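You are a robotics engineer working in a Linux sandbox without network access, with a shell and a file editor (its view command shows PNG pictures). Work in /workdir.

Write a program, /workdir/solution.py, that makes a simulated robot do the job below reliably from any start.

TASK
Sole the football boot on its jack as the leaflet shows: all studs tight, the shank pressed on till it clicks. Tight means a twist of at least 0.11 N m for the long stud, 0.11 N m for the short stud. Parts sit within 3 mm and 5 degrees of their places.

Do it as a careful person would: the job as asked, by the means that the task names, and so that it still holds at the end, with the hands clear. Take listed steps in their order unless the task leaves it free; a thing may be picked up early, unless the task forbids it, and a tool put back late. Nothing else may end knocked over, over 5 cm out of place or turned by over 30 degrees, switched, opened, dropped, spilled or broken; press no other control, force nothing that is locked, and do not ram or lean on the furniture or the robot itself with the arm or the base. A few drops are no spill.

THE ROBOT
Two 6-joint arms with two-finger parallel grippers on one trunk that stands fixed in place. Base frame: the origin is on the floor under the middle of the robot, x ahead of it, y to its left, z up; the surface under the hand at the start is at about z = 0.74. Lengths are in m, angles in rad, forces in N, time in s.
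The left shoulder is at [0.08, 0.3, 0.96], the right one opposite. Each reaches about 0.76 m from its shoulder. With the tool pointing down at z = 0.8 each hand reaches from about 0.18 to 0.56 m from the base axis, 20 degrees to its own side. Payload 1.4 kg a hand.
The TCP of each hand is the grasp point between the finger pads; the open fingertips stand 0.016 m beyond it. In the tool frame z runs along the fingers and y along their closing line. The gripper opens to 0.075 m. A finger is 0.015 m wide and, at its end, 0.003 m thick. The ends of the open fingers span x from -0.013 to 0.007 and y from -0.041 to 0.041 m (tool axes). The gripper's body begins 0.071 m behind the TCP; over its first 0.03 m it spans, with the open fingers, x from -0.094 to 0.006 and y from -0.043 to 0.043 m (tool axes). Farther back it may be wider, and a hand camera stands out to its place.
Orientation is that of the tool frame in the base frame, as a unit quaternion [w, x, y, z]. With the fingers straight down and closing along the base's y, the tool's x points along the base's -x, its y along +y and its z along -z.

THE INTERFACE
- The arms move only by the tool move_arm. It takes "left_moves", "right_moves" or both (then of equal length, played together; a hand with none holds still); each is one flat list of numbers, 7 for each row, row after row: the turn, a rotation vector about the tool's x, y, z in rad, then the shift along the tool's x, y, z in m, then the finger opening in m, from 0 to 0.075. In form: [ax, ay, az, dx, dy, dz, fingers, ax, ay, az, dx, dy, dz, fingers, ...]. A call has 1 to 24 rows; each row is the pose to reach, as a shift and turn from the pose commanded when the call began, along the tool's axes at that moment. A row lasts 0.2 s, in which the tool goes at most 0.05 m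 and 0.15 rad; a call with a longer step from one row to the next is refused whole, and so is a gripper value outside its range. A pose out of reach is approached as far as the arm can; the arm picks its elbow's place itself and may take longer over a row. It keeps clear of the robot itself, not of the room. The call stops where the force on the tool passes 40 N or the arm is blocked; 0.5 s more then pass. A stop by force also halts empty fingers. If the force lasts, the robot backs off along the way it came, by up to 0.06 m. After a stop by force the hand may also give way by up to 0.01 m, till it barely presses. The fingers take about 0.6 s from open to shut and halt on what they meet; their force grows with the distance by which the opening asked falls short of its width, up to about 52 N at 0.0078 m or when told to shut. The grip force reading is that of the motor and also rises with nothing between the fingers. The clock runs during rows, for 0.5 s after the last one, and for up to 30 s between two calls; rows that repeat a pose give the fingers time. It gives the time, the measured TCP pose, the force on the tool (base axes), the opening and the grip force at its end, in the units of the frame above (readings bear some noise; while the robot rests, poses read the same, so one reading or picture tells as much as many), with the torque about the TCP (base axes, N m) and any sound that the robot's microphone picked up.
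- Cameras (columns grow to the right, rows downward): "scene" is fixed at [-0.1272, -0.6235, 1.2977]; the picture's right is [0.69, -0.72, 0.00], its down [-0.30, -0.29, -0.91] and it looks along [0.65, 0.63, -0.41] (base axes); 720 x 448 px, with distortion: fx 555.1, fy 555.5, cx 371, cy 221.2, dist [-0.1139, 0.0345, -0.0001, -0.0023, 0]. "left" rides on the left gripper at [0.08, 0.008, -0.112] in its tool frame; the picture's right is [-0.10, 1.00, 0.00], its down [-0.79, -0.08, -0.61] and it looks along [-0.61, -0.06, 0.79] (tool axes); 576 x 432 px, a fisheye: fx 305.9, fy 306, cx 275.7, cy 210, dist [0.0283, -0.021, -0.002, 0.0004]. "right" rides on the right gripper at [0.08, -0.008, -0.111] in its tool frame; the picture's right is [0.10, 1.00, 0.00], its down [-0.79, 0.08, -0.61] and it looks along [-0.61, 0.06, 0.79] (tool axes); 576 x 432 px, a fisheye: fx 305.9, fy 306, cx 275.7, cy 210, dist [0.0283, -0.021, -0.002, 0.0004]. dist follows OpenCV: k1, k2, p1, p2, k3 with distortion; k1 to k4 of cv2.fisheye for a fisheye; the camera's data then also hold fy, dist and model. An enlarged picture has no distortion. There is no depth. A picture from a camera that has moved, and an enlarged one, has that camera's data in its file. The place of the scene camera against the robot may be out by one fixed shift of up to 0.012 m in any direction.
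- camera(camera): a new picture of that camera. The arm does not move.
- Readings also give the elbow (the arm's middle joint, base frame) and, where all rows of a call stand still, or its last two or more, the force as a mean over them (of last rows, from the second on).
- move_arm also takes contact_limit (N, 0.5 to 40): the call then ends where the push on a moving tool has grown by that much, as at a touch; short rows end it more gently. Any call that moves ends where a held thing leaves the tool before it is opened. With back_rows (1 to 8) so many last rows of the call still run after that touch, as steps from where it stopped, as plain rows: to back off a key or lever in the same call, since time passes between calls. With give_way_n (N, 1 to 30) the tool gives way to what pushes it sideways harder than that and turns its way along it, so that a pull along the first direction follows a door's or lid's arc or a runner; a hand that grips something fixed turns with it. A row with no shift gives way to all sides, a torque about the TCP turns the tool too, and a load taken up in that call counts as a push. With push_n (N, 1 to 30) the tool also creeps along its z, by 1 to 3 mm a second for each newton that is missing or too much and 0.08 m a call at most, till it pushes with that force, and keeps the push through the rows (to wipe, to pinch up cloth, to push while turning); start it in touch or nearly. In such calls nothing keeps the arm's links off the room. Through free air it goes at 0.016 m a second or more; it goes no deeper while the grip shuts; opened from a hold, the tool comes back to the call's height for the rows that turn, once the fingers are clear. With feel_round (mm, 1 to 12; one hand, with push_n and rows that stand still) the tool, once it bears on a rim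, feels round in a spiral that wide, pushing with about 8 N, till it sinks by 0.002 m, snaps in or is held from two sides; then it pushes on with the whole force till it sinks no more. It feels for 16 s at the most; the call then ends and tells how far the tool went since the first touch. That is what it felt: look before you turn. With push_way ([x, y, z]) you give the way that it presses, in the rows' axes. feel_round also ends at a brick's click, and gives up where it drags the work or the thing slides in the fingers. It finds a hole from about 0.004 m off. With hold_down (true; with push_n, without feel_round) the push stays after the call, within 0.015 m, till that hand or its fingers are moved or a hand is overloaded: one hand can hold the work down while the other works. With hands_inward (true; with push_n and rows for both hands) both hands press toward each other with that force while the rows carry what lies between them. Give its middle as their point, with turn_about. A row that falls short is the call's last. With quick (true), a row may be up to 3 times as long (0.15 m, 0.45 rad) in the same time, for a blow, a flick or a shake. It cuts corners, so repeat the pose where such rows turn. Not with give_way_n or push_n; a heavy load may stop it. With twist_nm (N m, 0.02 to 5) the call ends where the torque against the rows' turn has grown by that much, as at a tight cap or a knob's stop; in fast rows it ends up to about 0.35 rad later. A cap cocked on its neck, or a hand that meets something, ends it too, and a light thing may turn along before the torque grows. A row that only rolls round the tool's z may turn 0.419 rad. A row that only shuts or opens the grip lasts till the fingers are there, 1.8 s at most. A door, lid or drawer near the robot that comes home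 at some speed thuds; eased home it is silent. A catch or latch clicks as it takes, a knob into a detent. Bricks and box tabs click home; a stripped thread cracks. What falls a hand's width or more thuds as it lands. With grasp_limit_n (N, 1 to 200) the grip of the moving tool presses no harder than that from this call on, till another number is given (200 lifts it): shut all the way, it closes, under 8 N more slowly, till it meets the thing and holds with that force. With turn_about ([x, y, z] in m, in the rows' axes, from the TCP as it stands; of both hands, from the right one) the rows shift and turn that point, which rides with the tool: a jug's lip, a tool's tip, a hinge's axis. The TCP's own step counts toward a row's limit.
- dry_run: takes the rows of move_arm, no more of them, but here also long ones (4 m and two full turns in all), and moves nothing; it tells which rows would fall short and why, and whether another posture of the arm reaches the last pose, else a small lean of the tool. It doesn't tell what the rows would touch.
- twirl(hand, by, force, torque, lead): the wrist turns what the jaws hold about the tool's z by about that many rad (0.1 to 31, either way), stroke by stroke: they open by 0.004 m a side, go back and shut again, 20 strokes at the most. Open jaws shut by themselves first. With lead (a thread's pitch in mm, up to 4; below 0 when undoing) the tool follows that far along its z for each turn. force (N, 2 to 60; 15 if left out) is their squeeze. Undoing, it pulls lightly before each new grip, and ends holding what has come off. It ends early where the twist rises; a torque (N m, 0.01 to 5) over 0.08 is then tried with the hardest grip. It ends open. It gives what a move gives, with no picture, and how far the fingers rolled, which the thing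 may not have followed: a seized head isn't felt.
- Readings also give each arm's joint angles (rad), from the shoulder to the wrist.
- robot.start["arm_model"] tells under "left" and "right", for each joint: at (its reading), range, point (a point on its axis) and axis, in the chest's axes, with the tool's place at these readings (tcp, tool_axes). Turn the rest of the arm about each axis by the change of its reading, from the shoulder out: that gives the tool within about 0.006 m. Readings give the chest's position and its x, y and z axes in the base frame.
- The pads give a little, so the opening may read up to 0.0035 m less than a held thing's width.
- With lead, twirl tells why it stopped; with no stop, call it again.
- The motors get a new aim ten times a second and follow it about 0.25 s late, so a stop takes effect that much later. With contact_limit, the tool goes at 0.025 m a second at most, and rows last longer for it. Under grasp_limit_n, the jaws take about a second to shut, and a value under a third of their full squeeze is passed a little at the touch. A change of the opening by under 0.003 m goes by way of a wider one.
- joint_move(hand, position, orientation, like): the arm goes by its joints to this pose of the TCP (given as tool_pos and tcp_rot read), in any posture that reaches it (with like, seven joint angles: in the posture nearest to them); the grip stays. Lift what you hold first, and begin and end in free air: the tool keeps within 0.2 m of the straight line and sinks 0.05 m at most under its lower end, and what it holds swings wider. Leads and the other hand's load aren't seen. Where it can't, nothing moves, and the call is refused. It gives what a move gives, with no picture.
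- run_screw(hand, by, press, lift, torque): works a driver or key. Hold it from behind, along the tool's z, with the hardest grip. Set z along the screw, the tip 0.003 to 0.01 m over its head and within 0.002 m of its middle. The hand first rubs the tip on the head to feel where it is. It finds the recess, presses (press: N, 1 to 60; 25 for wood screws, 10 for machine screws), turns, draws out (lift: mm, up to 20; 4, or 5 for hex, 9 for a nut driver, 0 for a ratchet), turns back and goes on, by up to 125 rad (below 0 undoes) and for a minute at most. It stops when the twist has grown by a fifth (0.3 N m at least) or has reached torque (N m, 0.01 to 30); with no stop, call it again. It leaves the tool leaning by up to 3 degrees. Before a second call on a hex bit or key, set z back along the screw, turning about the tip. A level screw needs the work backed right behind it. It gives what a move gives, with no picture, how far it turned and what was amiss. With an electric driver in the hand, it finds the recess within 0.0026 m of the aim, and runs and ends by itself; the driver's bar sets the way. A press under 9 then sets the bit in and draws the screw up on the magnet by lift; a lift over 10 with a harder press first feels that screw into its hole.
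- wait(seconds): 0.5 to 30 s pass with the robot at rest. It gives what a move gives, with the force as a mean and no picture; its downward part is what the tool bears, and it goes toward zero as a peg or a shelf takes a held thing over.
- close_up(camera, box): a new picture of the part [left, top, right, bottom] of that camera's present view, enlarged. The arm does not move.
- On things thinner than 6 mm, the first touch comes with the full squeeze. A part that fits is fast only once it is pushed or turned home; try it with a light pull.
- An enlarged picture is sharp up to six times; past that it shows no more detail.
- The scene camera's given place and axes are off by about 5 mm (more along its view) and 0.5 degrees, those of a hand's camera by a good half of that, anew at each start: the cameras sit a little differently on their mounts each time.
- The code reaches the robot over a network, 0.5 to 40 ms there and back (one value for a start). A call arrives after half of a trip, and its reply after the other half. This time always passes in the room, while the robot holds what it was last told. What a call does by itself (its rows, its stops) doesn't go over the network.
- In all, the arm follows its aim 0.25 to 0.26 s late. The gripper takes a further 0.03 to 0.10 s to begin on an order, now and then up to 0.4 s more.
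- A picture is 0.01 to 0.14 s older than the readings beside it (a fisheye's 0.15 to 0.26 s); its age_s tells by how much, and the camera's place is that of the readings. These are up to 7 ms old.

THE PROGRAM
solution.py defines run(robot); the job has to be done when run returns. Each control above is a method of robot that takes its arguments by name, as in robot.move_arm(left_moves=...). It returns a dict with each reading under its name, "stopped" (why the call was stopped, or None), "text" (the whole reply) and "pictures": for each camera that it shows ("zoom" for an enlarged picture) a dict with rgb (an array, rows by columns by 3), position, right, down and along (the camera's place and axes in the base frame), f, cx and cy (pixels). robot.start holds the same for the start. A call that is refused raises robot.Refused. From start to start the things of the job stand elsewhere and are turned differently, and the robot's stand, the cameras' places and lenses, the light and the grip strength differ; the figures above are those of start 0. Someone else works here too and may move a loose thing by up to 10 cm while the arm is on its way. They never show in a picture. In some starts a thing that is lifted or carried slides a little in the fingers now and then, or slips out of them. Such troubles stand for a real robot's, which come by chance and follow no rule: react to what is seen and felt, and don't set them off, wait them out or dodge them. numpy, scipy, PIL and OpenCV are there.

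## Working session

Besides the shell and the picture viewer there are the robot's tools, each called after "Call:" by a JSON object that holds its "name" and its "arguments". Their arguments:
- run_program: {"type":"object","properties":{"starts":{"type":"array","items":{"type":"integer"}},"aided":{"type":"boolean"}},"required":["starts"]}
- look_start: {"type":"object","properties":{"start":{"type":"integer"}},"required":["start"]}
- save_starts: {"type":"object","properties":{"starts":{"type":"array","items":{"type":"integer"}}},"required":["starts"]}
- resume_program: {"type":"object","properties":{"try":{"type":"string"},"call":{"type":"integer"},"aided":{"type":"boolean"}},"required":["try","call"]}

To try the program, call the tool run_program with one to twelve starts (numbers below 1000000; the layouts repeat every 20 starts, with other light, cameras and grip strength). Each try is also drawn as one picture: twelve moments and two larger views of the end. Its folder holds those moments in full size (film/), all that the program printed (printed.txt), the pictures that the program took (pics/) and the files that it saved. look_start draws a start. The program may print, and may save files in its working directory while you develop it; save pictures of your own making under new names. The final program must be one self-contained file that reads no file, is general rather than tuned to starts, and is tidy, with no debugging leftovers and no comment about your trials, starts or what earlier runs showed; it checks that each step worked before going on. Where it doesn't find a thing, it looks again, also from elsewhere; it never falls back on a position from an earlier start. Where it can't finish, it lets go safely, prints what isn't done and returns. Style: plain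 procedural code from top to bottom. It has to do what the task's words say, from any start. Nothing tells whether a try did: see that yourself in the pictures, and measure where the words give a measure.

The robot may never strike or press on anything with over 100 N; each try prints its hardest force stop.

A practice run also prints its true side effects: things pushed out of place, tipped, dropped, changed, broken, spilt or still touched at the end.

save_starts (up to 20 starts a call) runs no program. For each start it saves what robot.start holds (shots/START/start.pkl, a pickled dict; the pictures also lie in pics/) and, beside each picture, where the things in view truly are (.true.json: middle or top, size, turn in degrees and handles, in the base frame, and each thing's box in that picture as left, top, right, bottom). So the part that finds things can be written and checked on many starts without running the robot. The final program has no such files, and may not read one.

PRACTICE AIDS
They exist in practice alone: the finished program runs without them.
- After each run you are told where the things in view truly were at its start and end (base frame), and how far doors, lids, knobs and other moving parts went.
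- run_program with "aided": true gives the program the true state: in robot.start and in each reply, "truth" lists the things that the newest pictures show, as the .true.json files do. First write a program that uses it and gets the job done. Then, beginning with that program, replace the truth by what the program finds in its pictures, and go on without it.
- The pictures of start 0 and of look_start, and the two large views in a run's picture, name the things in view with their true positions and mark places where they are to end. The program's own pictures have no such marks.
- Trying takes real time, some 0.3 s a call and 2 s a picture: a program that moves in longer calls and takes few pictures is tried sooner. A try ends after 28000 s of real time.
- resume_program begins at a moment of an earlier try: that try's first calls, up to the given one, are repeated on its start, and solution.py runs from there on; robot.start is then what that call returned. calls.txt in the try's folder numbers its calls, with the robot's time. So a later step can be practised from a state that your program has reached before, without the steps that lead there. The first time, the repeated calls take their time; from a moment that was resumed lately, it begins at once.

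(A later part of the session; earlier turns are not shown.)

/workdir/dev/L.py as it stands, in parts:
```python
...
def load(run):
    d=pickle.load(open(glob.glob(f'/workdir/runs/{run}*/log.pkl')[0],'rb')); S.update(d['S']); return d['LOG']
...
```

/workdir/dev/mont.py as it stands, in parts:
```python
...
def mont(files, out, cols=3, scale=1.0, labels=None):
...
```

Call:
{"name": "run_program", "arguments": {"starts": [0,2,3,4]}}

```text
start 0: the program ran to its end; ended at 68 s after 53 calls; force stops 0; side effects: none; picture: runs/026_start0/film.png
truly, at the start (base frame, m): sole plate middle [0.556, 0.372, 0.761], turned 24.0 degrees; long stud middle [0.414, -0.147, 0.76], turned -93.0 degrees; long stud middle [0.461, -0.2, 0.76], turned -93.0 degrees; short stud middle [0.417, -0.097, 0.758], turned -93.0 degrees; short stud middle [0.411, -0.197, 0.758], turned -93.0 degrees; short stud middle [0.467, -0.1, 0.758], turned -93.0 degrees; short stud middle [0.464, -0.15, 0.758], turned -93.0 degrees; shank middle [0.595, -0.109, 0.744], turned -58.0 degrees; stud holder middle [0.439, -0.149, 0.747], turned -93.0 degrees; plate rest middle [0.552, 0.373, 0.747], turned 24.0 degrees; football boot middle [0.538, 0.087, 0.833], turned -90.0 degrees; leaflet middle [0.788, -0.168, 0.873], turned -91.0 degrees
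truly, at the end (base frame, m): sole plate middle [0.538, 0.087, 0.909], turned -89.0 degrees; long stud middle [0.414, -0.147, 0.76], turned -93.0 degrees; long stud middle [0.461, -0.2, 0.76], turned -93.0 degrees; short stud middle [0.417, -0.097, 0.758], turned -93.0 degrees; short stud middle [0.411, -0.197, 0.758], turned -93.0 degrees; short stud middle [0.467, -0.1, 0.758], turned -93.0 degrees; short stud middle [0.464, -0.15, 0.758], turned -93.0 degrees; shank middle [0.595, -0.109, 0.744], turned -58.0 degrees; stud holder middle [0.439, -0.149, 0.747], turned -93.0 degrees; football boot middle [0.538, 0.087, 0.833], turned -90.0 degrees; leaflet middle [0.788, -0.168, 0.873], turned -91.0 degrees; plate rest middle [0.552, 0.373, 0.747], turned 24.0 degrees
  miss [-1.6 -0.7 -1.3 -8.1  7.2 -1.2]
   miss [  2.5   1.2   1.6   9.4 -12.1   3. ]
   miss [-1.6 -1.3 -1.8 -8.8  9.9 -2.5]
   miss [ 0.3 -0.2  0.5  6.2 -6.5 -1.5]
== checkpoint plateheld call 30 t 34.1 real 68
 plate on boot [-6.5 12.5 48.5] [2.11 1.15 0.71] 0.93
   miss [-11.2  -5.9 -40.7 -20.3  36.7 -12.1]
 plate on boot [ 6.8 -2.7  6.9] [-0.4  -0.52 -0.88] 0.92
   miss [ 1.9  6.8  2.6  9.  -7.  15.3]
 plate on boot [-0.1 -0.8  7. ] [-0.16  0.03 -0.02] 0.92
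   miss [ 0.7 -0.1  2.  -0.4 -2.8  0.3]
 plate on boot [0.5 0.5 9.8] [-0.25  0.07  0.04] 0.92
   miss [-0.6  0.5 -0.8 -1.1 -4.3 -0.8]
 plate on boot [-0.5 -0.8  6.8] [ 0.17 -0.08 -0.3 ] 0.92
   miss [ 0.6 -0.5  2.3  1.3  2.9  5.3]
 plate on boot [ 0.1 -0.  10.4] [-0.27 -0.04  0.17] 0.92
   miss [ 0.1  0.1 -1.4  0.8 -4.6 -2.9]
 plate on boot [1.1 0.1 0.9] [ 0.04 -0.29  0.08] 0.91
 plate on boot [1.1 0.1 1. ] [ 0.06 -0.25  0.09] 0.99
== checkpoint plateon call 48 t 59.0 real 121
 locate holder_outline [ 437.2 -157.4  746.6] yaw 89.1 tilt [2.5 2.2] 0.75 1.0 0.0005495629339680759
 locate holder_outline [ 437.3 -157.4  746.6] yaw 89.1 tilt [2.5 2.1] 0.79 1.0 0.0005488367083530933
 locate holder_outline [ 437.2 -157.4  746.6] yaw 89.1 tilt [2.5 2.2] 0.68 1.0 0.0005494789149822159
 stock [('red', [0.461, -0.208]), ('silver', [0.462, -0.158]), ('silver', [0.463, -0.108]), ('silver', [0.411, -0.207]), ('red', [0.412, -0.157]), ('silver', [0.413, -0.107])]
 locate shank_outline [ 595.4 -112.7  732. ] yaw 124.3 tilt [3.8 3. ] 0.86 0.98 0.0014989225599926863
 locate shank_outline [ 595.6 -112.6  731.7] yaw 124.3 tilt [3.7 3. ] 0.85 0.98 0.0015051192169588527
 locate shank_outline [ 595.3 -112.8  732.2] yaw 124.4 tilt [3.9 3. ] 0.84 0.98 0.0014921193529343875
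 shank [ 595.4 -112.7  732. ] yaw 124.3 tilt [3.8 3. ] grip -0.01 0 -40 48
== checkpoint shankR call 53 t 67.7 real 139
Traceback (most recent call last):
  File "solution.py", line 1452, in run
    press_test(get_shank())
               ~~~~~~~~~^^
  File "solution.py", line 1362, in get_shank
    pass_shank(G)
    ~~~~~~~~~~^^^
  File "solution.py", line 1325, in pass_shank
    spots = [shift(0.38, y, SHANK_LEVEL) @ spin(yaw - heading(inv(G)) + 180) for y in (0.12, 0.18, 0.06) for yaw in range(0, 76, 15)]
                                                              ~~~^^^
  File "solution.py", line 46, in inv
    return frame(T[:3, :3].T, -T[:3, :3].T @ T[:3, 3])
                 ~^^^^^^^^
TypeError: 'NoneType' object is not subscriptable

real time 139

start 2: the program ran to its end; ended at 336 s after 193 calls; force stops 0; side effects: fb stud1 is still touched; picture: runs/026_start2/film.png
truly, at the start (base frame, m): sole plate middle [0.423, 0.385, 0.761], turned -29.0 degrees; long stud middle [0.432, -0.207, 0.76], turned -91.0 degrees; long stud middle [0.481, -0.257, 0.76], turned -91.0 degrees; short stud middle [0.433, -0.157, 0.758], turned -91.0 degrees; short stud middle [0.431, -0.257, 0.758], turned -91.0 degrees; short stud middle [0.483, -0.157, 0.758], turned -91.0 degrees; short stud middle [0.482, -0.207, 0.758], turned -91.0 degrees; shank middle [0.608, -0.208, 0.744], turned -82.0 degrees; plate rest middle [0.421, 0.389, 0.747], turned -29.0 degrees; stud holder middle [0.457, -0.207, 0.747], turned -91.0 degrees; football boot middle [0.538, 0.087, 0.833], turned -90.0 degrees; leaflet middle [0.777, -0.173, 0.873], turned -79.0 degrees
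truly, at the end (base frame, m): sole plate middle [0.538, 0.086, 0.909], turned -90.0 degrees; long stud middle [0.56, 0.185, 0.915], turned -109.0 degrees; long stud middle [0.518, 0.187, 0.92], turned -75.0 degrees; short stud middle [0.427, -0.151, 0.758], turned -94.0 degrees; short stud middle [0.422, -0.251, 0.758], turned -93.0 degrees; short stud middle [0.476, -0.153, 0.758], turned -93.0 degrees; short stud middle [0.474, -0.203, 0.758], turned -93.0 degrees; shank middle [0.608, -0.208, 0.744], turned -82.0 degrees; football boot middle [0.537, 0.087, 0.833], turned -90.0 degrees; stud holder middle [0.449, -0.201, 0.747], turned -93.0 degrees; plate rest middle [0.421, 0.389, 0.747], turned -29.0 degrees
  0. -0.] 1.0
  bore right [-0.1  0.  -0. ] [-0.  0. -0.] 1.0
  spigot [-1.8  4.6 12.6] yaw -9.9 tilt [0.6 0. ] 0.38 slid [-1.4  4.7  0. ]
  tip [-0.12 -0.21  0.71]
  tip [ 1.33 -0.38 -2.03]
== checkpoint in0 call 102 t 137.1 real 264
  tip [-0.19 -2.99 -2.63]
   miss [  2.9  -6.6 -36.4 -17.3 -30.7   3.6]
   miss [ -1.7   7.7 -12.8  -4.   -1.1   0.5]
   miss [ 0.7 -0.8 -9.4  1.9  4.4 -3.1]
   miss [ -0.5   1.3   1.4   0.8 -10.7   1.8]
   miss [-0.6 -4.2 -3.6  5.4 11.3 -1.2]
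   miss [-0.3 -2.  -2.9  0.8  2.3 -1.9]
   miss [-1.4 -1.5 -2.4 -3.7  4.5  1.7]
   miss [ 0.3 -0.1 -0.8  5.5 -4.5  0.9]
 twists [0.08, 0.02, 0.06, 0.08, 0.04, 0.07, 0.1, 0.06, 0.08, 0.04, 0.04, 0.04, 0.02, 0.05, 0.08, 0.52, 0.32] turned 2365
== checkpoint home0 call 141 t 260.7 real 517
#### stud 1
 locate holder_outline [ 448.3 -196.   752.9] yaw 85.4 tilt [ 1.5 -2.2] 0.83 1.0 0.0005483007080905083
 locate holder_outline [ 448.3 -196.   752.9] yaw 85.4 tilt [ 1.5 -2.2] 0.73 1.0 0.0005479189247629199
 locate holder_outline [ 448.3 -196.   753. ] yaw 85.4 tilt [ 1.5 -2.2] 0.76 1.0 0.0005487690358709016
 stock [('red', [0.469, -0.248]), ('silver', [0.473, -0.198]), ('silver', [0.477, -0.148]), ('silver', [0.419, -0.244]), ('silver', [0.427, -0.144])]
   miss [  0.2  -1.1 -39.9   4.8  -2.6  19.9]
   miss [  1.   -2.8 -10.4   1.9   1.4  -2.8]
   miss [-0.9 -0.3 -0.2  0.3  2.6  0.8]
   miss [  2.3   2.2 -26.    3.9 -10.5  -0.3]
   miss [-1.3 -0.2 -1.7  0.7  4.9 -3.8]
  bore right [-1.2  0.5 -0. ] [-0.  0.  0.] 1.0
  bore left [-1.1  0.6 -0. ] [ 0.  0. -0.] 1.0
  spigot [ 1.7 -0.  16.2] yaw 38.7 tilt [-0.3  0.1] 0.52 slid [-0.5 -0.1  2.5]
  tip [-0.48  0.74  1.84]
  tip [ 0.03  0.72 -2.07]
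   miss [  1.2  -4.9 -45.1 -18.1   7.8  -9.1]
   miss [ -0.4   5.7 -15.3  -2.7   3.5  12.2]
   miss [  0.    0.4 -10.9  -0.4   5.1  -2. ]
   miss [ 0.3  0.3 -1.  -1.2 -0.2  1.1]
 range 55 -85
   miss [  0.3  -5.7 -19.6 -15.1 -17.9   7.3]
   miss [ 0.3  5.5 -5.7 -2.9 16.7 -3.5]
   miss [-1.9  1.4 -1.6 11.1  3.1 -1.9]
   miss [ 0.8 -1.8  0.4 -8.  -3.2  0.1]
Traceback (most recent call last):
  File "solution.py", line 1451, in run
    print('#### stud',k); fit_stud(hand,k,colour)
                          ~~~~~~~~^^^^^^^^^^^^^^^
  File "solution.py", line 1268, in fit_stud
    start_and_screw(hand, k, G)
    ~~~~~~~~~~~~~~~^^^^^^^^^^^^
  File "solution.py", line 1248, in start_and_screw
    raise Failed("a stud does not go into its socket")
<run_path>.Failed: a stud does not go into its socket

real time 659

start 3: the program ran to its end; ended at 30 s after 27 calls; force stops 0; side effects: none; picture: runs/026_start3/film.png
truly, at the start (base frame, m): sole plate middle [0.421, 0.362, 0.761], turned -30.0 degrees; long stud middle [0.397, -0.163, 0.76], turned -87.0 degrees; long stud middle [0.45, -0.21, 0.76], turned -87.0 degrees; short stud middle [0.395, -0.113, 0.758], turned -87.0 degrees; short stud middle [0.4, -0.213, 0.758], turned -87.0 degrees; short stud middle [0.445, -0.11, 0.758], turned -87.0 degrees; short stud middle [0.447, -0.16, 0.758], turned -87.0 degrees; shank middle [0.525, -0.128, 0.744], turned -51.0 degrees; plate rest middle [0.42, 0.366, 0.747], turned -30.0 degrees; stud holder middle [0.422, -0.161, 0.747], turned -87.0 degrees; football boot middle [0.538, 0.087, 0.833], turned -90.0 degrees; leaflet middle [0.808, -0.155, 0.873], turned -92.0 degrees
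truly, at the end (base frame, m): sole plate middle [0.411, 0.362, 0.761], turned -31.0 degrees; long stud middle [0.397, -0.163, 0.76], turned -87.0 degrees; long stud middle [0.45, -0.21, 0.76], turned -87.0 degrees; short stud middle [0.395, -0.113, 0.758], turned -87.0 degrees; short stud middle [0.4, -0.213, 0.758], turned -87.0 degrees; short stud middle [0.445, -0.11, 0.758], turned -87.0 degrees; short stud middle [0.447, -0.16, 0.758], turned -87.0 degrees; shank middle [0.525, -0.128, 0.744], turned -51.0 degrees; football boot middle [0.538, 0.087, 0.833], turned -90.0 degrees; plate rest middle [0.391, 0.385, 0.747], turned -33.0 degrees; stud holder middle [0.422, -0.161, 0.747], turned -87.0 degrees; leaflet middle [0.808, -0.155, 0.873], turned -92.0 degrees
/workdir/runs/026_start3 False
fingers left [ 4.2 -1.  -5.5] 0.85
fingers left [ 4.3 -1.3 -5.3] 0.9166666666666666
fingers right [  5.9   2.2 -10. ] 0.85
fingers right [  5.9   2.2 -10.3] 0.9666666666666667
== checkpoint seen call 15 t 13.8 real 32
 locate plate_outline [419.  369.4 760.3] yaw -31.2 tilt [ 1.  -2.3] 0.44 1.0 0.00083025002750382
 locate plate_outline [425.2 364.2 766.9] yaw -30.6 tilt [ 7.1 -6.9] 0.47 0.62 0.0009987565020784176
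 locate plate_outline [419.  369.4 760.3] yaw -31.2 tilt [ 1.  -2.3] 0.4 1.0 0.000829551352911938
   miss [  0.3  -6.3 -44.6  -4.  -10.1   1.6]
   miss [ -0.2  -0.3 -15.    3.   12.3  12.8]
   miss [-0.4  0.2  0.1  1.5  1.3  0.9]
== checkpoint plateheld call 26 t 27.6 real 60
l t=30.1 err [ 0.3 -0.1 -2.3] lag [-2 -5 -3  4 -2  1] F [0.4, -0.6, -0.4] T [-0.01, 0.03, 0.0] w 0.0 44.7 heard: thud stopped in row 6 (left hand): the held thing left the tool; the commanded pose is now the measured one
Traceback (most recent call last):
  File "solution.py", line 1447, in run
    fit_plate(); checkpoint('plateon')
    ~~~~~~~~~^^
  File "solution.py", line 1018, in fit_plate
    raise Failed("the plate does not lie on the sockets")
<run_path>.Failed: the plate does not lie on the sockets

real time 63

start 4: the program ran to its end; ended at 453 s after 237 calls; force stops 1, the hardest at 40 N; side effects: none; picture: runs/026_start4/film.png
truly, at the start (base frame, m): sole plate middle [0.598, 0.353, 0.761], turned -11.0 degrees; long stud middle [0.387, -0.209, 0.76], turned -56.0 degrees; long stud middle [0.456, -0.223, 0.76], turned -56.0 degrees; short stud middle [0.358, -0.168, 0.758], turned -56.0 degrees; short stud middle [0.415, -0.251, 0.758], turned -56.0 degrees; short stud middle [0.4, -0.14, 0.758], turned -56.0 degrees; short stud middle [0.428, -0.181, 0.758], turned -56.0 degrees; shank middle [0.604, -0.187, 0.744], turned -96.0 degrees; stud holder middle [0.407, -0.195, 0.747], turned -56.0 degrees; football boot middle [0.538, 0.087, 0.833], turned -90.0 degrees; plate rest middle [0.595, 0.356, 0.747], turned -11.0 degrees; leaflet middle [0.797, -0.197, 0.873], turned -76.0 degrees
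truly, at the end (base frame, m): sole plate middle [0.536, 0.087, 0.909], turned -90.0 degrees; long stud middle [0.56, 0.185, 0.915], turned -66.0 degrees; long stud middle [0.52, 0.185, 0.915], turned -35.0 degrees; short stud middle [0.358, -0.164, 0.758], turned -57.0 degrees; short stud middle [0.412, -0.248, 0.758], turned -57.0 degrees; short stud middle [0.399, -0.137, 0.758], turned -57.0 degrees; short stud middle [0.426, -0.179, 0.758], turned -57.0 degrees; shank middle [0.604, -0.187, 0.744], turned -96.0 degrees; football boot middle [0.537, 0.086, 0.833], turned -90.0 degrees; plate rest middle [0.595, 0.356, 0.747], turned -11.0 degrees; stud holder middle [0.406, -0.193, 0.747], turned -57.0 degrees
.1]
   miss [0.8 0.4 0.6 9.3 2.1 2.1]
  bore left [ 1.2 -0.3  0. ] [ 0.  0. -0.] 1.0
  bore right [ 1.2 -0.5 -0. ] [-0.  0. -0.] 1.0
  spigot [-1.6 -0.1 10.1] yaw -15.0 tilt [0.  0.5] 0.87 slid [ 0.2 -0.1 -1. ]
  tip [-0.83 -0.09  1.6 ]
  tip [ 0.18 -0.01 -0.71]
== checkpoint in1 call 193 t 320.8 real 652
  tip [ 1.84 -0.28 -0.71]
   miss [  45.2  -12.4  -49.6  -13.3 -185.5    7.7]
   miss [  3.2   1.1  -3.  -11.   -4.8  -6.6]
   miss [ 0.9  0.3  1.  -3.9 -1.3  2. ]
   miss [ 1.6 -0.2 -2.9  1.4  6.9 -2. ]
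   miss [ 0.3 -0.5 -1.2  4.8  5.4  5.7]
   miss [-0.3  0.8 -0.1 -3.4  3.   4.7]
   miss [-0.6  0.6  0.2  5.  -1.6  0.6]
   miss [ 1.1 -0.7  0.5 -5.2  1.  -7.8]
l t=451.7 err [-32.6   1.2  10.8] lag [ -81  244 -299  264 -348 -697] F [2.2, 0.1, 1.0] T [-0.04, 0.02, -0.04] w 0.0106 0.0 stopped in row 21 (left hand): the held thing left the tool; the commanded pose is now the measured one
l t=453.3 err [-42.2  16.1   9.5] lag [  217  -352   771 -1331   985  1932] F [-3.3, 0.2, -0.5] T [0.03, 0.01, 0.05] w 0.0316 0.2 stops so far: 1, the hardest at 40 N stopped in row 5 (left hand): the force on the tool passed its limit at 40 N (the readings are from after the stop); the commanded pose is now the measured one
   miss [  -9.6   -8.7    2.   -89.2   79.7 1784. ]
Traceback (most recent call last):
  File "solution.py", line 1451, in run
    print('#### stud',k); fit_stud(hand,k,colour)
                          ~~~~~~~~^^^^^^^^^^^^^^^
  File "solution.py", line 1268, in fit_stud
    start_and_screw(hand, k, G)
    ~~~~~~~~~~~~~~~^^^^^^^^^^^^
  File "solution.py", line 1257, in start_and_screw
    screw_home(hand, k, high, low, end, yaw - low)
    ~~~~~~~~~~^^^^^^^^^^^^^^^^^^^^^^^^^^^^^^^^^^^^
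  File "solution.py", line 1199, in screw_home
    play(hand, way_back + turn, [LOOSE] * len(way_back) + [squeeze] * len(turn), quick=True)
    ~~~~^^^^^^^^^^^^^^^^^^^^^^^^^^^^^^^^^^^^^^^^^^^^^^^^^^^^^^^^^^^^^^^^^^^^^^^^^^^^^^^^^^^^
  File "solution.py", line 179, in play
    S["read"] = S["robot"].move_arm(**{hand + "_moves": [float(v) for v in rows]}, **options)
                ~~~~~~~~~~~~~~~~~~~^^^^^^^^^^^^^^^^^^^^^^^^^^^^^^^^^^^^^^^^^^^^^^^^^^^^^^^^^^
  File "solution.py", line 1412, in g
    return f(**a)
Refused: row 1 steps farther than a row can; nothing moved

real time 974
```

```bash
cd /workdir && cat runs/026_start2/printed.txt | sed -n 1,200p | cut -c1-220
```

```text
/workdir/runs/026_start2 False
fingers left [ 0.7 -2.7 -0.1] 0.8833333333333333
fingers right [2.3 1.9 0.3] 0.9666666666666667
== checkpoint seen call 11 t 9.6 real 23
 locate plate_outline [427.3 382.3 760. ] yaw -27.7 tilt [-1.5  1.6] 0.53 1.0 0.000792500653911854
 locate plate_outline [427.3 382.3 759.9] yaw -27.7 tilt [-1.5  1.7] 0.54 1.0 0.0007928841543650592
 locate plate_outline [427.3 382.3 760. ] yaw -27.7 tilt [-1.5  1.6] 0.47 1.0 0.0007922733588341009
   miss [ -6.2   5.9 -36.1   9.6   9.  -16.8]
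   miss [ -0.2   1.4 -11.1   6.9  -2.1   3.6]
   miss [-0.2  1.4 -0.6  0.7  6.1 -2.6]
 locate plate_outline [417.6 381.1 761.6] yaw -26.0 tilt [-1.4  1.9] 0.8 1.0 0.0005047996399495004
 locate plate_outline [417.6 381.1 761.6] yaw -26.0 tilt [-1.4  1.9] 0.75 1.0 0.0005051166605740132
 locate plate_outline [417.5 381.1 761.7] yaw -26.0 tilt [-1.4  1.9] 0.73 1.0 0.000504371873429651
   miss [ -5.6   5.8 -37.9   9.5   6.7 -17. ]
   miss [ -0.1  -1.2 -10.7   0.5   6.2   7.1]
   miss [-0.4  0.3  0.1  3.7 -3.  -3.7]
== checkpoint plateheld call 33 t 37.8 real 77
 plate on boot [-4.6  4.7 39.2] [ 0.16  1.22 -0.28] 0.91
   miss [ -4.5  -5.2 -30.9 -21.4   2.6   4.7]
 plate on boot [2.3 1.5 9.1] [ 0.18 -0.5  -0.31] 0.91
   miss [-1.7  2.2  0.2  8.6  3.5  5.5]
 plate on boot [ 0.2 -0.7  8. ] [-0.24 -0.04 -0.05] 0.92
   miss [ 0.6  0.3  1.   0.7 -4.2  1.1]
 plate on boot [-0.4  0.2  8.9] [ 0.09 -0.06 -0.23] 0.92
   miss [-0.3 -0.4  0.1  1.   1.8  4. ]
 plate on boot [ 0.8 -0.   0.7] [ 0.23 -0.19 -0.05] 0.91
 plate on boot [0.9 0.  0.5] [-0.1  -0.14 -0.03] 0.99
== checkpoint plateon call 47 t 56.6 real 116
 locate holder_outline [ 452.4 -205.   749.9] yaw 86.9 tilt [ 1.8 -2. ] 0.8 1.0 0.0003910882912809425
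 locate holder_outline [ 452.4 -205.   749.9] yaw 86.9 tilt [ 1.8 -2. ] 0.76 1.0 0.0003911952493506388
 locate holder_outline [ 452.4 -205.   749.9] yaw 86.9 tilt [ 1.8 -2. ] 0.7 1.0 0.0003910020836309657
 stock [('red', [0.475, -0.256]), ('silver', [0.477, -0.206]), ('silver', [0.48, -0.156]), ('silver', [0.425, -0.254]), ('red', [0.427, -0.204]), ('silver', [0.43, -0.154])]
#### stud 0
 locate holder_outline [ 453.6 -220.6  760.7] yaw 90.0 tilt [1.2 2.8] 0.69 0.99 0.00051398164216816
 locate holder_outline [ 453.6 -220.7  760.7] yaw 90.0 tilt [1.2 2.9] 0.56 0.99 0.0005132617314123975
 locate holder_outline [ 453.6 -220.6  760.7] yaw 90.0 tilt [1.2 2.8] 0.78 0.99 0.0005145565358954194
 stock [('red', [0.479, -0.271]), ('silver', [0.479, -0.221]), ('silver', [0.479, -0.171]), ('silver', [0.429, -0.271]), ('red', [0.429, -0.221]), ('silver', [0.429, -0.171])]
   miss [ -4.7  -3.  -44.2   7.8 -14.1 -13. ]
   miss [  6.8   1.4 -11.8  11.4  -3.4  18.6]
   miss [  0.4   1.8 -14.4   2.3   0.1   0.2]
   miss [ 1.  -2.9 -0.9  2.8  2.5  8.5]
   miss [ 0.8  2.8 -1.3 -1.1  0.3 -2.9]
   miss [-1.1  0.2 -0.8 13.2 10.5  5.5]
 locate holder_outline [ 450.  -216.   761.5] yaw 89.3 tilt [1.2 2.9] 0.66 0.97 0.0004982580114023026
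 locate holder_outline [ 450.  -216.   761.5] yaw 89.3 tilt [1.2 2.9] 0.53 0.96 0.000499357324511069
 locate holder_outline [ 450.  -216.   761.5] yaw 89.3 tilt [1.2 2.9] 0.77 0.97 0.0004985637607077627
 stock [('red', [0.474, -0.266]), ('silver', [0.475, -0.216]), ('silver', [0.476, -0.166]), ('silver', [0.424, -0.266]), ('red', [0.425, -0.216]), ('silver', [0.426, -0.166])]
   miss [ -4.3  -1.8 -41.6  -9.1  -0.3 -18.2]
   miss [  3.8   6.7 -13.2   6.1   7.2   8.4]
   miss [ -1.5  -0.3 -16.3   8.5  -5.3  -1.2]
   miss [1.5 1.8 0.7 1.9 0.7 4.3]
   miss [-0.9 -0.6  1.  -1.9  2.2 -5. ]
   miss [ 0.3  0.5  0.6 -0.4 -3.   4.2]
 range 55 -80
   miss [  0.3  -4.9 -19.5 -15.6 -18.1  -0.9]
   miss [-1.1 -0.2 -6.5 -6.7 17.  -1.4]
   miss [-0.4  0.2 -0.5  0.1 -3.2 -0. ]
  bore left [-0.1 -0.  -0. ] [ 0.  0. -0.] 1.0
  bore right [-0.1  0.  -0. ] [-0.  0. -0.] 1.0
  spigot [-1.8  4.6 12.6] yaw -9.9 tilt [0.6 0. ] 0.38 slid [-1.4  4.7  0. ]
  tip [-0.12 -0.21  0.71]
  tip [ 1.33 -0.38 -2.03]
== checkpoint in0 call 102 t 137.1 real 264
  tip [-0.19 -2.99 -2.63]
   miss [  2.9  -6.6 -36.4 -17.3 -30.7   3.6]
   miss [ -1.7   7.7 -12.8  -4.   -1.1   0.5]
   miss [ 0.7 -0.8 -9.4  1.9  4.4 -3.1]
   miss [ -0.5   1.3   1.4   0.8 -10.7   1.8]
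   miss [-0.6 -4.2 -3.6  5.4 11.3 -1.2]
   miss [-0.3 -2.  -2.9  0.8  2.3 -1.9]
   miss [-1.4 -1.5 -2.4 -3.7  4.5  1.7]
   miss [ 0.3 -0.1 -0.8  5.5 -4.5  0.9]
 twists [0.08, 0.02, 0.06, 0.08, 0.04, 0.07, 0.1, 0.06, 0.08, 0.04, 0.04, 0.04, 0.02, 0.05, 0.08, 0.52, 0.32] turned 2365
== checkpoint home0 call 141 t 260.7 real 517
#### stud 1
 locate holder_outline [ 448.3 -196.   752.9] yaw 85.4 tilt [ 1.5 -2.2] 0.83 1.0 0.0005483007080905083
 locate holder_outline [ 448.3 -196.   752.9] yaw 85.4 tilt [ 1.5 -2.2] 0.73 1.0 0.0005479189247629199
 locate holder_outline [ 448.3 -196.   753. ] yaw 85.4 tilt [ 1.5 -2.2] 0.76 1.0 0.0005487690358709016
 stock [('red', [0.469, -0.248]), ('silver', [0.473, -0.198]), ('silver', [0.477, -0.148]), ('silver', [0.419, -0.244]), ('silver', [0.427, -0.144])]
   miss [  0.2  -1.1 -39.9   4.8  -2.6  19.9]
   miss [  1.   -2.8 -10.4   1.9   1.4  -2.8]
   miss [-0.9 -0.3 -0.2  0.3  2.6  0.8]
   miss [  2.3   2.2 -26.    3.9 -10.5  -0.3]
   miss [-1.3 -0.2 -1.7  0.7  4.9 -3.8]
  bore right [-1.2  0.5 -0. ] [-0.  0.  0.] 1.0
  bore left [-1.1  0.6 -0. ] [ 0.  0. -0.] 1.0
  spigot [ 1.7 -0.  16.2] yaw 38.7 tilt [-0.3  0.1] 0.52 slid [-0.5 -0.1  2.5]
  tip [-0.48  0.74  1.84]
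  tip [ 0.03  0.72 -2.07]
   miss [  1.2  -4.9 -45.1 -18.1   7.8  -9.1]
   miss [ -0.4   5.7 -15.3  -2.7   3.5  12.2]
   miss [  0.    0.4 -10.9  -0.4   5.1  -2. ]
   miss [ 0.3  0.3 -1.  -1.2 -0.2  1.1]
 range 55 -85
   miss [  0.3  -5.7 -19.6 -15.1 -17.9   7.3]
   miss [ 0.3  5.5 -5.7 -2.9 16.7 -3.5]
   miss [-1.9  1.4 -1.6 11.1  3.1 -1.9]
   miss [ 0.8 -1.8  0.4 -8.  -3.2  0.1]
Traceback (most recent call last):
  File "solution.py", line 1451, in run
    print('#### stud',k); fit_stud(hand,k,colour)
                          ~~~~~~~~^^^^^^^^^^^^^^^
  File "solution.py", line 1268, in fit_stud
    start_and_screw(hand, k, G)
    ~~~~~~~~~~~~~~~^^^^^^^^^^^^
  File "solution.py", line 1248, in start_and_screw
    raise Failed("a stud does not go into its socket")
<run_path>.Failed: a stud does not go into its socket

real time 659
```

```bash
cd /workdir && cat runs/026_start4/printed.txt | cut -c1-220 | sed -n 20,140p
```

```text
 plate on boot [ 0.4  0.2 10.5] [-0.23 -0.17  0.19] 0.92
   miss [-0.1  0.3 -1.3  3.2 -4.1 -3.1]
 plate on boot [ 0.4 -0.8  8.2] [-0.03  0.12 -0.2 ] 0.92
   miss [ 0.6  0.5  0.7 -2.2 -0.3  3.4]
 plate on boot [-0.9  0.5  8.7] [ 0.19  0.24 -0.08] 0.92
   miss [-0.6 -0.8  0.2 -4.3  3.2  1.2]
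 plate on boot [0.6 0.6 0.7] [ 0.3  -0.12 -0.17] 0.9
 plate on boot [0.7 0.7 0.5] [ 0.05 -0.08 -0.07] 0.98
== checkpoint plateon call 44 t 53.1 real 115
 locate holder_outline [ 408.3 -196.7  752.4] yaw 125.1 tilt [1.2 0.8] 0.68 1.0 0.0004465943507673284
 locate holder_outline [ 408.3 -196.7  752.4] yaw 125.1 tilt [1.2 0.8] 0.71 1.0 0.0004467116558174777
 locate holder_outline [ 408.3 -196.7  752.4] yaw 125.1 tilt [1.2 0.8] 0.59 1.0 0.00044794872722620454
 stock [('red', [0.457, -0.223]), ('silver', [0.429, -0.182]), ('silver', [0.4, -0.141]), ('silver', [0.417, -0.252]), ('red', [0.388, -0.211]), ('silver', [0.359, -0.17])]
#### stud 0
 locate holder_outline [ 403.1 -217.5  766.6] yaw 125.5 tilt [-0.2  4.3] 0.68 0.97 0.0003949685370464726
 locate holder_outline [ 403.1 -217.5  766.6] yaw 125.5 tilt [-0.2  4.3] 0.55 0.97 0.00039562730488915744
 locate holder_outline [ 403.1 -217.4  766.6] yaw 125.5 tilt [-0.2  4.3] 0.72 0.97 0.0003947712541174881
 stock [('red', [0.452, -0.244]), ('silver', [0.423, -0.203]), ('silver', [0.395, -0.162]), ('silver', [0.412, -0.273]), ('red', [0.383, -0.232]), ('silver', [0.354, -0.191])]
   miss [ -7.4   3.5 -46.4  -5.4   9.1 -15.1]
   miss [  6.6   8.5 -12.4   7.7  -0.2   8.3]
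   miss [ -0.6  -0.9 -11.9   2.4  -0.6  -3.2]
   miss [ 0.4  0.3  1.6 -2.  -2.5  0.9]
   miss [-0.5  0.  -1.5 -0.3  3.4 -2.4]
   miss [-0.3  0.9  1.2 -0.  -0.6  1.1]
 range 55 -85
   miss [-12.8  -7.4 -35.9  -6.2  62.3   3.6]
   miss [-0.7  7.5 -9.3  5.2 12.3 -3. ]
   miss [-0.5  0.5 -0.  -1.6  1.  -1.2]
  bore left [-0.5  0.1 -0. ] [0. 0. 0.] 1.0
  bore right [-0.5 -0.1 -0. ] [-0.  0.  0.] 1.0
  spigot [ 1.1  3.6 11.4] yaw -15.0 tilt [ 0.2 -0. ] 0.4 slid [ 0.3  4.  -0.5]
  tip [ 0.19 -0.03 -0.28]
  tip [ 0.54 -0.2  -2.06]
== checkpoint in0 call 82 t 111.5 real 228
  tip [-0.32 -0.91 -2.49]
   miss [  1.9 -11.1 -35.3 -21.8 -36.    8.2]
   miss [ -2.4   6.8 -12.1   3.    1.2  -1.9]
   miss [ -0.8   0.2 -13.1   0.7  -0.5  -5.6]
   miss [-1.1  0.7 -0.5 -4.2 10.9  4. ]
   miss [-3.8 -5.5 -2.9 -1.3 13.9  7. ]
   miss [-1.2 -3.2 -6.1  4.5 16.3 -4.3]
   miss [-1.6 -0.6 -0.4 -2.1 -2.2  0.4]
   miss [ 0.9 -0.2  0.  -4.4  7.9  2.8]
 twists [0.03, 0.04, 0.07, -0.05, 0.04, 0.04, 0.03, 0.04, 0.03, 0.06, -0.01, 0.02, 0.08, 0.06, 0.04, 0.32, 0.51] turned 2450
l t=224.9 err [36.  -3.5 -7.9] lag [   -3   515 -1130   784    -8    -1] F [-1.5, -1.2, -2.7] T [0.01, -0.81, 0.02] w 0.0317 0.2 left hand out of reach, approached as far as the arm can: row 4 (row 4: joint 4 at its end 
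== checkpoint home0 call 121 t 224.9 real 456
#### stud 1
 locate holder_outline [ 405.1 -191.3  751.2] yaw 124.2 tilt [1.3 0.8] 0.81 1.0 0.00045893024714150884
 locate holder_outline [ 405.1 -191.3  751.2] yaw 124.2 tilt [1.3 0.8] 0.79 1.0 0.00045907562401497205
 locate holder_outline [ 405.1 -191.3  751.2] yaw 124.2 tilt [1.3 0.8] 0.71 1.0 0.0004588512059871893
 stock [('red', [0.454, -0.219]), ('silver', [0.426, -0.177]), ('silver', [0.398, -0.136]), ('silver', [0.413, -0.247]), ('silver', [0.356, -0.164])]
   miss [ -0.1  -0.3 -41.5  -9.4  -1.3  -9.1]
   miss [  0.9  -3.2 -13.2  11.9   2.1  -4.5]
   miss [-0.2  0.2  0.   6.  -1.9 -0.5]
   miss [ -4.1  -0.6 -24.3 -16.5  11.6   9.1]
   miss [ 2.2 -1.8 -1.5 10.9 -1.3 -5.8]
   miss [ 0.2  0.3  2.4 -0.  -1.8  1.5]
  bore right [ 1.2 -0.6  0. ] [-0.  0. -0.] 0.97
  bore left [ 1.2 -0.3  0. ] [0. 0. 0.] 1.0
  spigot [-1.5 -1.2 11.3] yaw 37.8 tilt [ 0.1 -0.1] 0.75 slid [-1.1 -1.2  2. ]
  tip [ 0.58 -0.37  2.02]
  tip [ 0.86 -0.22 -5.64]
   miss [  36.6  -13.1  -58.8  -29.3 -161.2   -6.1]
   miss [ 2.1  4.4 -8.9 -2.7  7.3  2.9]
   miss [ 1.  -0.2 -8.9  1.6 -0.8  1. ]
   miss [-0.1  0.6 -4.2  1.6 -0.7  1. ]
   miss [ 1.1  0.7  3.2 -1.1  1.7 -2.4]
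   miss [-1.1 -0.2 -1.5 -3.7  4.5  0.2]
 range 55 -85
   miss [  41.3  -12.1  -26.6  -17.6 -180.2    5.2]
   miss [ 0.5  0.4  1.3 -9.3 18.4 -8.2]
  bore left [ 1.3 -0.3  0. ] [0. 0. 0.] 0.88
  bore right [ 1.2 -0.4 -0. ] [-0.  0. -0.] 0.91
  spigot [-0.2  0.1  7.5] yaw -14.5 tilt [-0.8 -0.6] 0.5 slid [ 1.6 -0.4 -3. ]
  tip [-0.15 -0.06  1.96]
  tip [ 0.09  0.15 -0.06]
   miss [-0.8  1.   1.1 -6.3  3.6 -5.6]
   miss [-0.8  0.3 -5.2 -4.7  1.3  3.1]
   miss [0.8 0.4 0.6 9.3 2.1 2.1]
  bore left [ 1.2 -0.3  0. ] [ 0.  0. -0.] 1.0
  bore right [ 1.2 -0.5 -0. ] [-0.  0. -0.] 1.0
  spigot [-1.6 -0.1 10.1] yaw -15.0 tilt [0.  0.5] 0.87 slid [ 0.2 -0.1 -1. ]
  tip [-0.83 -0.09  1.6 ]
  tip [ 0.18 -0.01 -0.71]
== checkpoint in1 call 193 t 320.8 real 652
  tip [ 1.84 -0.28 -0.71]
   miss [  45.2  -12.4  -49.6  -13.3 -185.5    7.7]
   miss [  3.2   1.1  -3.  -11.   -4.8  -6.6]
   miss [ 0.9  0.3  1.  -3.9 -1.3  2. ]
   miss [ 1.6 -0.2 -2.9  1.4  6.9 -2. ]
   miss [ 0.3 -0.5 -1.2  4.8  5.4  5.7]
   miss [-0.3  0.8 -0.1 -3.4  3.   4.7]
   miss [-0.6  0.6  0.2  5.  -1.6  0.6]
   miss [ 1.1 -0.7  0.5 -5.2  1.  -7.8]
l t=451.7 err [-32.6   1.2  10.8] lag [ -81  244 -299  264 -348 -697] F [2.2, 0.1, 1.0] T [-0.04, 0.02, -0.04] w 0.0106 0.0 stopped in row 21 (left hand): the held thing left the tool; the commanded pose is now the measu
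l t=453.3 err [-42.2  16.1   9.5] lag [  217  -352   771 -1331   985  1932] F [-3.3, 0.2, -0.5] T [0.03, 0.01, 0.05] w 0.0316 0.2 stops so far: 1, the hardest at 40 N stopped in row 5 (left hand): the force on the tool p
   miss [  -9.6   -8.7    2.   -89.2   79.7 1784. ]
Traceback (most recent call last):
  File "solution.py", line 1451, in run
    print('#### stud',k); fit_stud(hand,k,colour)
                          ~~~~~~~~^^^^^^^^^^^^^^^
  File "solution.py", line 1268, in fit_stud
    start_and_screw(hand, k, G)
    ~~~~~~~~~~~~~~~^^^^^^^^^^^^
  File "solution.py", line 1257, in start_and_screw
    screw_home(hand, k, high, low, end, yaw - low)
    ~~~~~~~~~~^^^^^^^^^^^^^^^^^^^^^^^^^^^^^^^^^^^^
  File "solution.py", line 1199, in screw_home
    play(hand, way_back + turn, [LOOSE] * len(way_back) + [squeeze] * len(turn), quick=True)
    ~~~~^^^^^^^^^^^^^^^^^^^^^^^^^^^^^^^^^^^^^^^^^^^^^^^^^^^^^^^^^^^^^^^^^^^^^^^^^^^^^^^^^^^^
  File "solution.py", line 179, in play
    S["read"] = S["robot"].move_arm(**{hand + "_moves": [float(v) for v in rows]}, **options)
                ~~~~~~~~~~~~~~~~~~~^^^^^^^^^^^^^^^^^^^^^^^^^^^^^^^^^^^^^^^^^^^^^^^^^^^^^^^^^^
  File "solution.py", line 1412, in g
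    return f(**a)
Refused: row 1 steps farther than a row can; nothing moved
```

View /workdir/runs/026_start3/film.png

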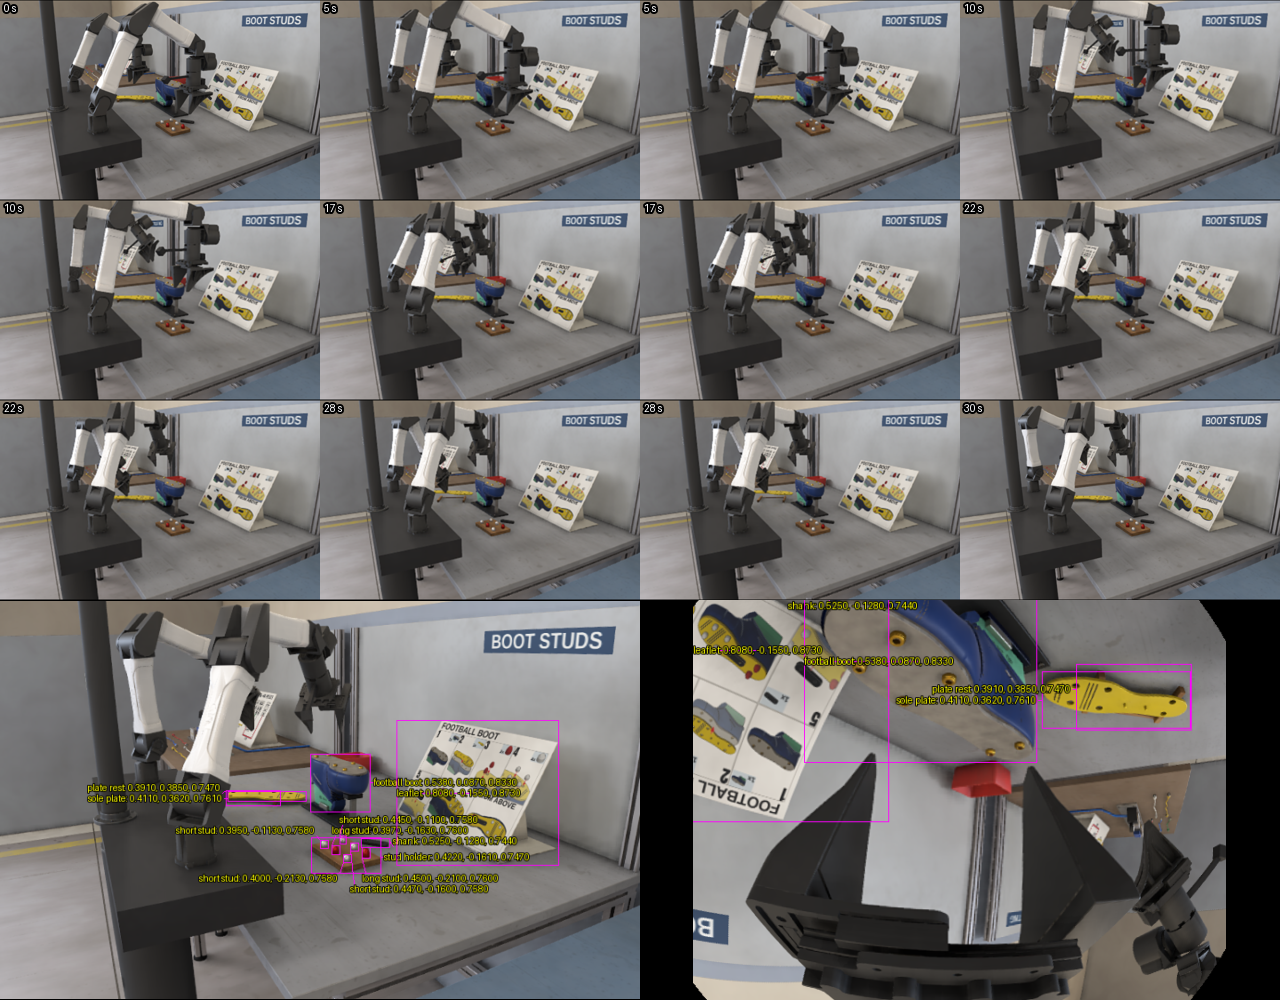

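```bash
cd /workdir && sed -n 1,40p runs/026_start2/calls.txt | cut -c1-200; grep -n "out of reach" runs/026_start4/printed.txt; ls runs/026_start2 runs/026_start2/pics | head -30
```

```text
1 1.1 s wait
2 1.1 s camera
3 1.2 s camera
4 2.4 s move_arm
5 3.6 s move_arm
6 6.3 s move_arm
7 6.3 s camera
8 6.3 s close_up
9 9.6 s move_arm
10 9.6 s camera
11 9.6 s close_up
12 12.4 s move_arm
13 12.4 s camera
14 15.6 s move_arm
15 15.6 s camera
16 18.2 s move_arm
17 18.2 s camera
18 21.0 s move_arm
19 21.0 s camera
20 22.6 s move_arm
21 24.2 s move_arm
22 24.2 s camera
23 26.6 s move_arm
24 26.6 s camera
25 29.7 s move_arm
26 29.7 s camera
27 32.3 s move_arm
28 32.3 s camera
29 35.1 s move_arm
30 35.1 s camera
31 36.3 s move_arm
32 37.8 s move_arm
33 37.8 s camera
34 39.6 s move_arm
35 43.5 s move_arm
36 43.5 s close_up
37 46.1 s move_arm
38 46.1 s close_up
39 48.9 s move_arm
40 48.9 s close_up
64:l t=224.9 err [36.  -3.5 -7.9] lag [   -3   515 -1130   784    -8    -1] F [-1.5, -1.2, -2.7] T [0.01, -0.81, 0.02] w 0.0317 0.2 left hand out of reach, approached as far as the arm can: row 4 (row 4: joint 4 at its end (1 is at the shoulder); short by 0.013 m and 0.0 rad)
runs/026_start2:
calls.txt
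cp_home0.pkl
cp_in0.pkl
cp_plateheld.pkl
cp_plateon.pkl
cp_seen.pkl
film
film.png
log.pkl
pics
printed.txt
solution.py

runs/026_start2/pics:
000_left.json
000_left.png
000_right.json
000_right.png
000_scene.json
000_scene.png
002_left.json
002_left.png
003_right.json
003_right.png
008_left.json
008_left.png
009_zoom.json
009_zoom.png
011_right.json
```

```bash
cd /workdir && cat dev/sh.py dev/mont.py; cat > dev/ls.py <<'EOF'
from L import *
LOG=load(sys.argv[1])
for i,p in enumerate(LOG):
    c=p['camera']; r=p['read']
    print(i,c,'zoom' if p.get('model')!='fisheye' else 'fish','t=%.1f'%r['time_s'],'w',r['left_gripper_width'],r['right_gripper_width'],np.round(p['tool'][:3,3]*1000) if 'tool' in p else '')
EOF
cd dev && python ls.py 026_start2
```

```text
from L import *
L=load(sys.argv[1]); a=sys.argv[2] if len(sys.argv)>2 else ':'
ps=eval('L[%s]'%a); cols=int(sys.argv[3]) if len(sys.argv)>3 else 4; sc=float(sys.argv[4]) if len(sys.argv)>4 else .7
print(len(L))
mont([p['rgb'][:,:,::-1] for p in ps],'/workdir/dev/m1.png',cols,sc,labels=['%s %s %.1f'%(p['name'],p['camera'],p['read']['time_s']) for p in ps])
import sys, cv2, numpy as np
def mont(files, out, cols=3, scale=1.0, labels=None):
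    ims=[cv2.imread(f) if isinstance(f,str) else f for f in files]
    ims=[cv2.resize(i,None,fx=scale,fy=scale,interpolation=cv2.INTER_AREA if scale<1 else cv2.INTER_CUBIC) for i in ims]
    h=max(i.shape[0] for i in ims); w=max(i.shape[1] for i in ims)
    rows=(len(ims)+cols-1)//cols
    M=np.zeros((rows*h,cols*w,3),np.uint8)
    for k,i in enumerate(ims):
        if i.ndim==2: i=cv2.cvtColor(i,cv2.COLOR_GRAY2BGR)
        r,c=divmod(k,cols); M[r*h:r*h+i.shape[0],c*w:c*w+i.shape[1]]=i
        if labels: cv2.putText(M,str(labels[k]),(c*w+4,r*h+16),cv2.FONT_HERSHEY_SIMPLEX,0.5,(0,255,255),1)
    cv2.imwrite(out,M)
if __name__=='__main__':
    out=sys.argv[1]; cols=int(sys.argv[2]); sc=float(sys.argv[3]); fs=sys.argv[4:]
    mont(fs,out,cols,sc,labels=[f[-28:] for f in fs])
0 left fish t=1.1 w 0.0746 0.0753 
1 right fish t=1.1 w 0.0746 0.0753 
2 left fish t=6.3 w 0.0746 0.0753 [ 464.  164. 1013.]
3 left zoom t=6.3 w 0.0746 0.0753 [ 464.  164. 1013.]
4 right fish t=9.6 w 0.0746 0.0753 [ 464.   16. 1016.]
5 right zoom t=9.6 w 0.0746 0.0753 [ 464.   16. 1016.]
6 left fish t=12.4 w 0.0746 0.0753 [476. 370. 903.]
7 left fish t=15.6 w 0.0746 0.0753 [398. 408. 812.]
8 left fish t=18.2 w 0.0746 0.0753 [391. 413. 788.]
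9 left fish t=21.0 w 0.0746 0.0753 [391. 414. 777.]
10 left fish t=24.2 w 0.0571 0.0753 [383. 412. 814.]
11 left fish t=26.6 w 0.0748 0.0753 [373. 370. 902.]
12 left fish t=29.7 w 0.0748 0.0753 [387. 405. 815.]
13 left fish t=32.3 w 0.0748 0.0753 [381. 411. 787.]
14 left fish t=35.1 w 0.0748 0.0753 [381. 410. 777.]
15 left fish t=37.8 w 0.057 0.0753 [374. 407. 814.]
16 right zoom t=43.5 w 0.057 0.0753 [ 464.   16. 1016.]
17 right zoom t=46.1 w 0.057 0.0753 [ 464.   16. 1016.]
18 right zoom t=48.9 w 0.057 0.0753 [ 464.   17. 1016.]
19 right zoom t=51.7 w 0.057 0.0753 [ 464.   17. 1016.]
20 right zoom t=53.7 w 0.057 0.0753 [ 464.   17. 1016.]
21 right zoom t=56.6 w 0.0751 0.0753 [ 464.   17. 1016.]
22 right fish t=62.7 w 0.0751 0.0753 [ 389. -168.  895.]
23 left fish t=70.2 w 0.0751 0.0753 [ 411. -149.  876.]
24 left fish t=73.2 w 0.0397 0.0753 [ 429. -215.  822.]
25 left fish t=75.8 w 0.0397 0.0753 [ 421. -218.  789.]
26 left fish t=78.7 w 0.0397 0.0753 [ 428. -219.  792.]
27 left fish t=81.2 w 0.0397 0.0753 [ 428. -217.  779.]
28 left fish t=84.0 w 0.0397 0.0753 [ 428. -220.  779.]
29 left fish t=86.8 w 0.0397 0.0753 [ 431. -220.  779.]
30 left fish t=92.4 w 0.0751 0.0753 [ 395. -145.  874.]
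31 left fish t=95.1 w 0.0404 0.0753 [ 425. -207.  821.]
32 left fish t=97.7 w 0.0404 0.0753 [ 420. -213.  793.]
33 left fish t=100.5 w 0.0404 0.0753 [ 424. -206.  795.]
34 left fish t=103.1 w 0.0404 0.0753 [ 422. -207.  779.]
35 left fish t=105.9 w 0.0404 0.0753 [ 424. -205.  779.]
36 left fish t=108.7 w 0.0404 0.0753 [ 423. -206.  779.]
37 left fish t=115.9 w 0.0159 0.0753 [560. 186. 965.]
38 left fish t=119.0 w 0.0159 0.0753 [556. 188. 962.]
39 right fish t=122.8 w 0.0159 0.0753 [526.  60. 996.]
40 left fish t=122.8 w 0.0159 0.0753 [556. 187. 962.]
41 left fish t=125.5 w 0.0159 0.0753 [557. 184. 949.]
42 left fish t=128.3 w 0.0159 0.0753 [556. 184. 943.]
43 left zoom t=128.3 w 0.0159 0.0753 [556. 184. 943.]
44 right zoom t=128.3 w 0.0159 0.0753 [526.  60. 996.]
45 left zoom t=131.3 w 0.0159 0.0753 [556. 183. 937.]
46 left zoom t=133.3 w 0.0159 0.0753 [558. 183. 934.]
47 left zoom t=139.8 w 0.0159 0.0753 [560. 187. 934.]
48 left fish t=148.3 w 0.0396 0.0753 [558. 183. 964.]
49 left fish t=150.9 w 0.0396 0.0753 [561. 173. 940.]
50 left fish t=153.7 w 0.0396 0.0753 [559. 181. 938.]
51 left fish t=156.5 w 0.0396 0.0753 [560. 181. 926.]
52 left fish t=162.8 w 0.0322 0.0753 [559. 182. 931.]
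53 left fish t=187.3 w 0.0318 0.0753 [559. 180. 930.]
54 left fish t=212.1 w 0.0319 0.0753 [560. 179. 930.]
55 left fish t=237.0 w 0.0317 0.0753 [559. 178. 928.]
56 right fish t=266.2 w 0.0319 0.0753 [ 396. -228.  904.]
57 right fish t=269.1 w 0.0319 0.0399 [ 467. -253.  812.]
58 right fish t=271.7 w 0.0319 0.0399 [ 467. -252.  783.]
59 right fish t=274.5 w 0.0319 0.0399 [ 469. -255.  773.]
60 right fish t=280.8 w 0.0319 0.0158 [505.  48. 966.]
61 left fish t=283.8 w 0.075 0.0158 [448. 161. 994.]
62 right fish t=283.8 w 0.075 0.0158 [505.  48. 966.]
63 right fish t=286.4 w 0.075 0.0158 [509.  51. 942.]
64 right zoom t=286.4 w 0.075 0.0158 [509.  51. 942.]
65 left zoom t=286.4 w 0.075 0.0158 [448. 161. 994.]
66 right zoom t=289.6 w 0.075 0.0158 [506.  51. 933.]
67 right zoom t=291.6 w 0.075 0.0158 [507.  51. 929.]
68 left fish t=303.9 w 0.0398 0.0395 [505.  54. 982.]
69 left fish t=306.5 w 0.0398 0.0395 [507.  48. 951.]
70 left fish t=309.4 w 0.0398 0.0395 [507.  53. 947.]
71 left fish t=312.1 w 0.0398 0.0395 [507.  54. 938.]
72 left fish t=317.6 w 0.0141 0.0395 [520. 190. 962.]
73 left fish t=320.8 w 0.0143 0.0395 [518. 188. 964.]
74 right fish t=324.4 w 0.0141 0.0746 [490.  58. 999.]
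75 left fish t=324.4 w 0.0141 0.0746 [518. 188. 964.]
76 left fish t=327.1 w 0.014 0.0746 [517. 180. 950.]
77 left fish t=329.9 w 0.0136 0.0746 [519. 185. 945.]
78 left fish t=332.6 w 0.0135 0.0746 [516. 188. 943.]
```

```bash
cd /workdir/dev && cat > pk.py <<'EOF'
from L import *
L=load(sys.argv[1]); idx=eval('np.r_[%s]'%sys.argv[2]); cols=int(sys.argv[3]) if len(sys.argv)>3 else 3; sc=float(sys.argv[4]) if len(sys.argv)>4 else .8
ims=[]
for i in idx:
    im=L[i]['rgb'][:,:,::-1]
    if im.shape[:2]!=(432,576): im=cv2.resize(im,None,fx=432/im.shape[0],fy=432/im.shape[0],interpolation=cv2.INTER_AREA)
    ims.append(im)
mont(ims,'/workdir/dev/m1.png',cols,sc,labels=['%d %s %.1f'%(i,L[i]['camera'],L[i]['read']['time_s']) for i in idx])
EOF
python pk.py 026_start2 9,10,15,27,29,36,43,44,47 3 .9
```

```text
(no output)
```

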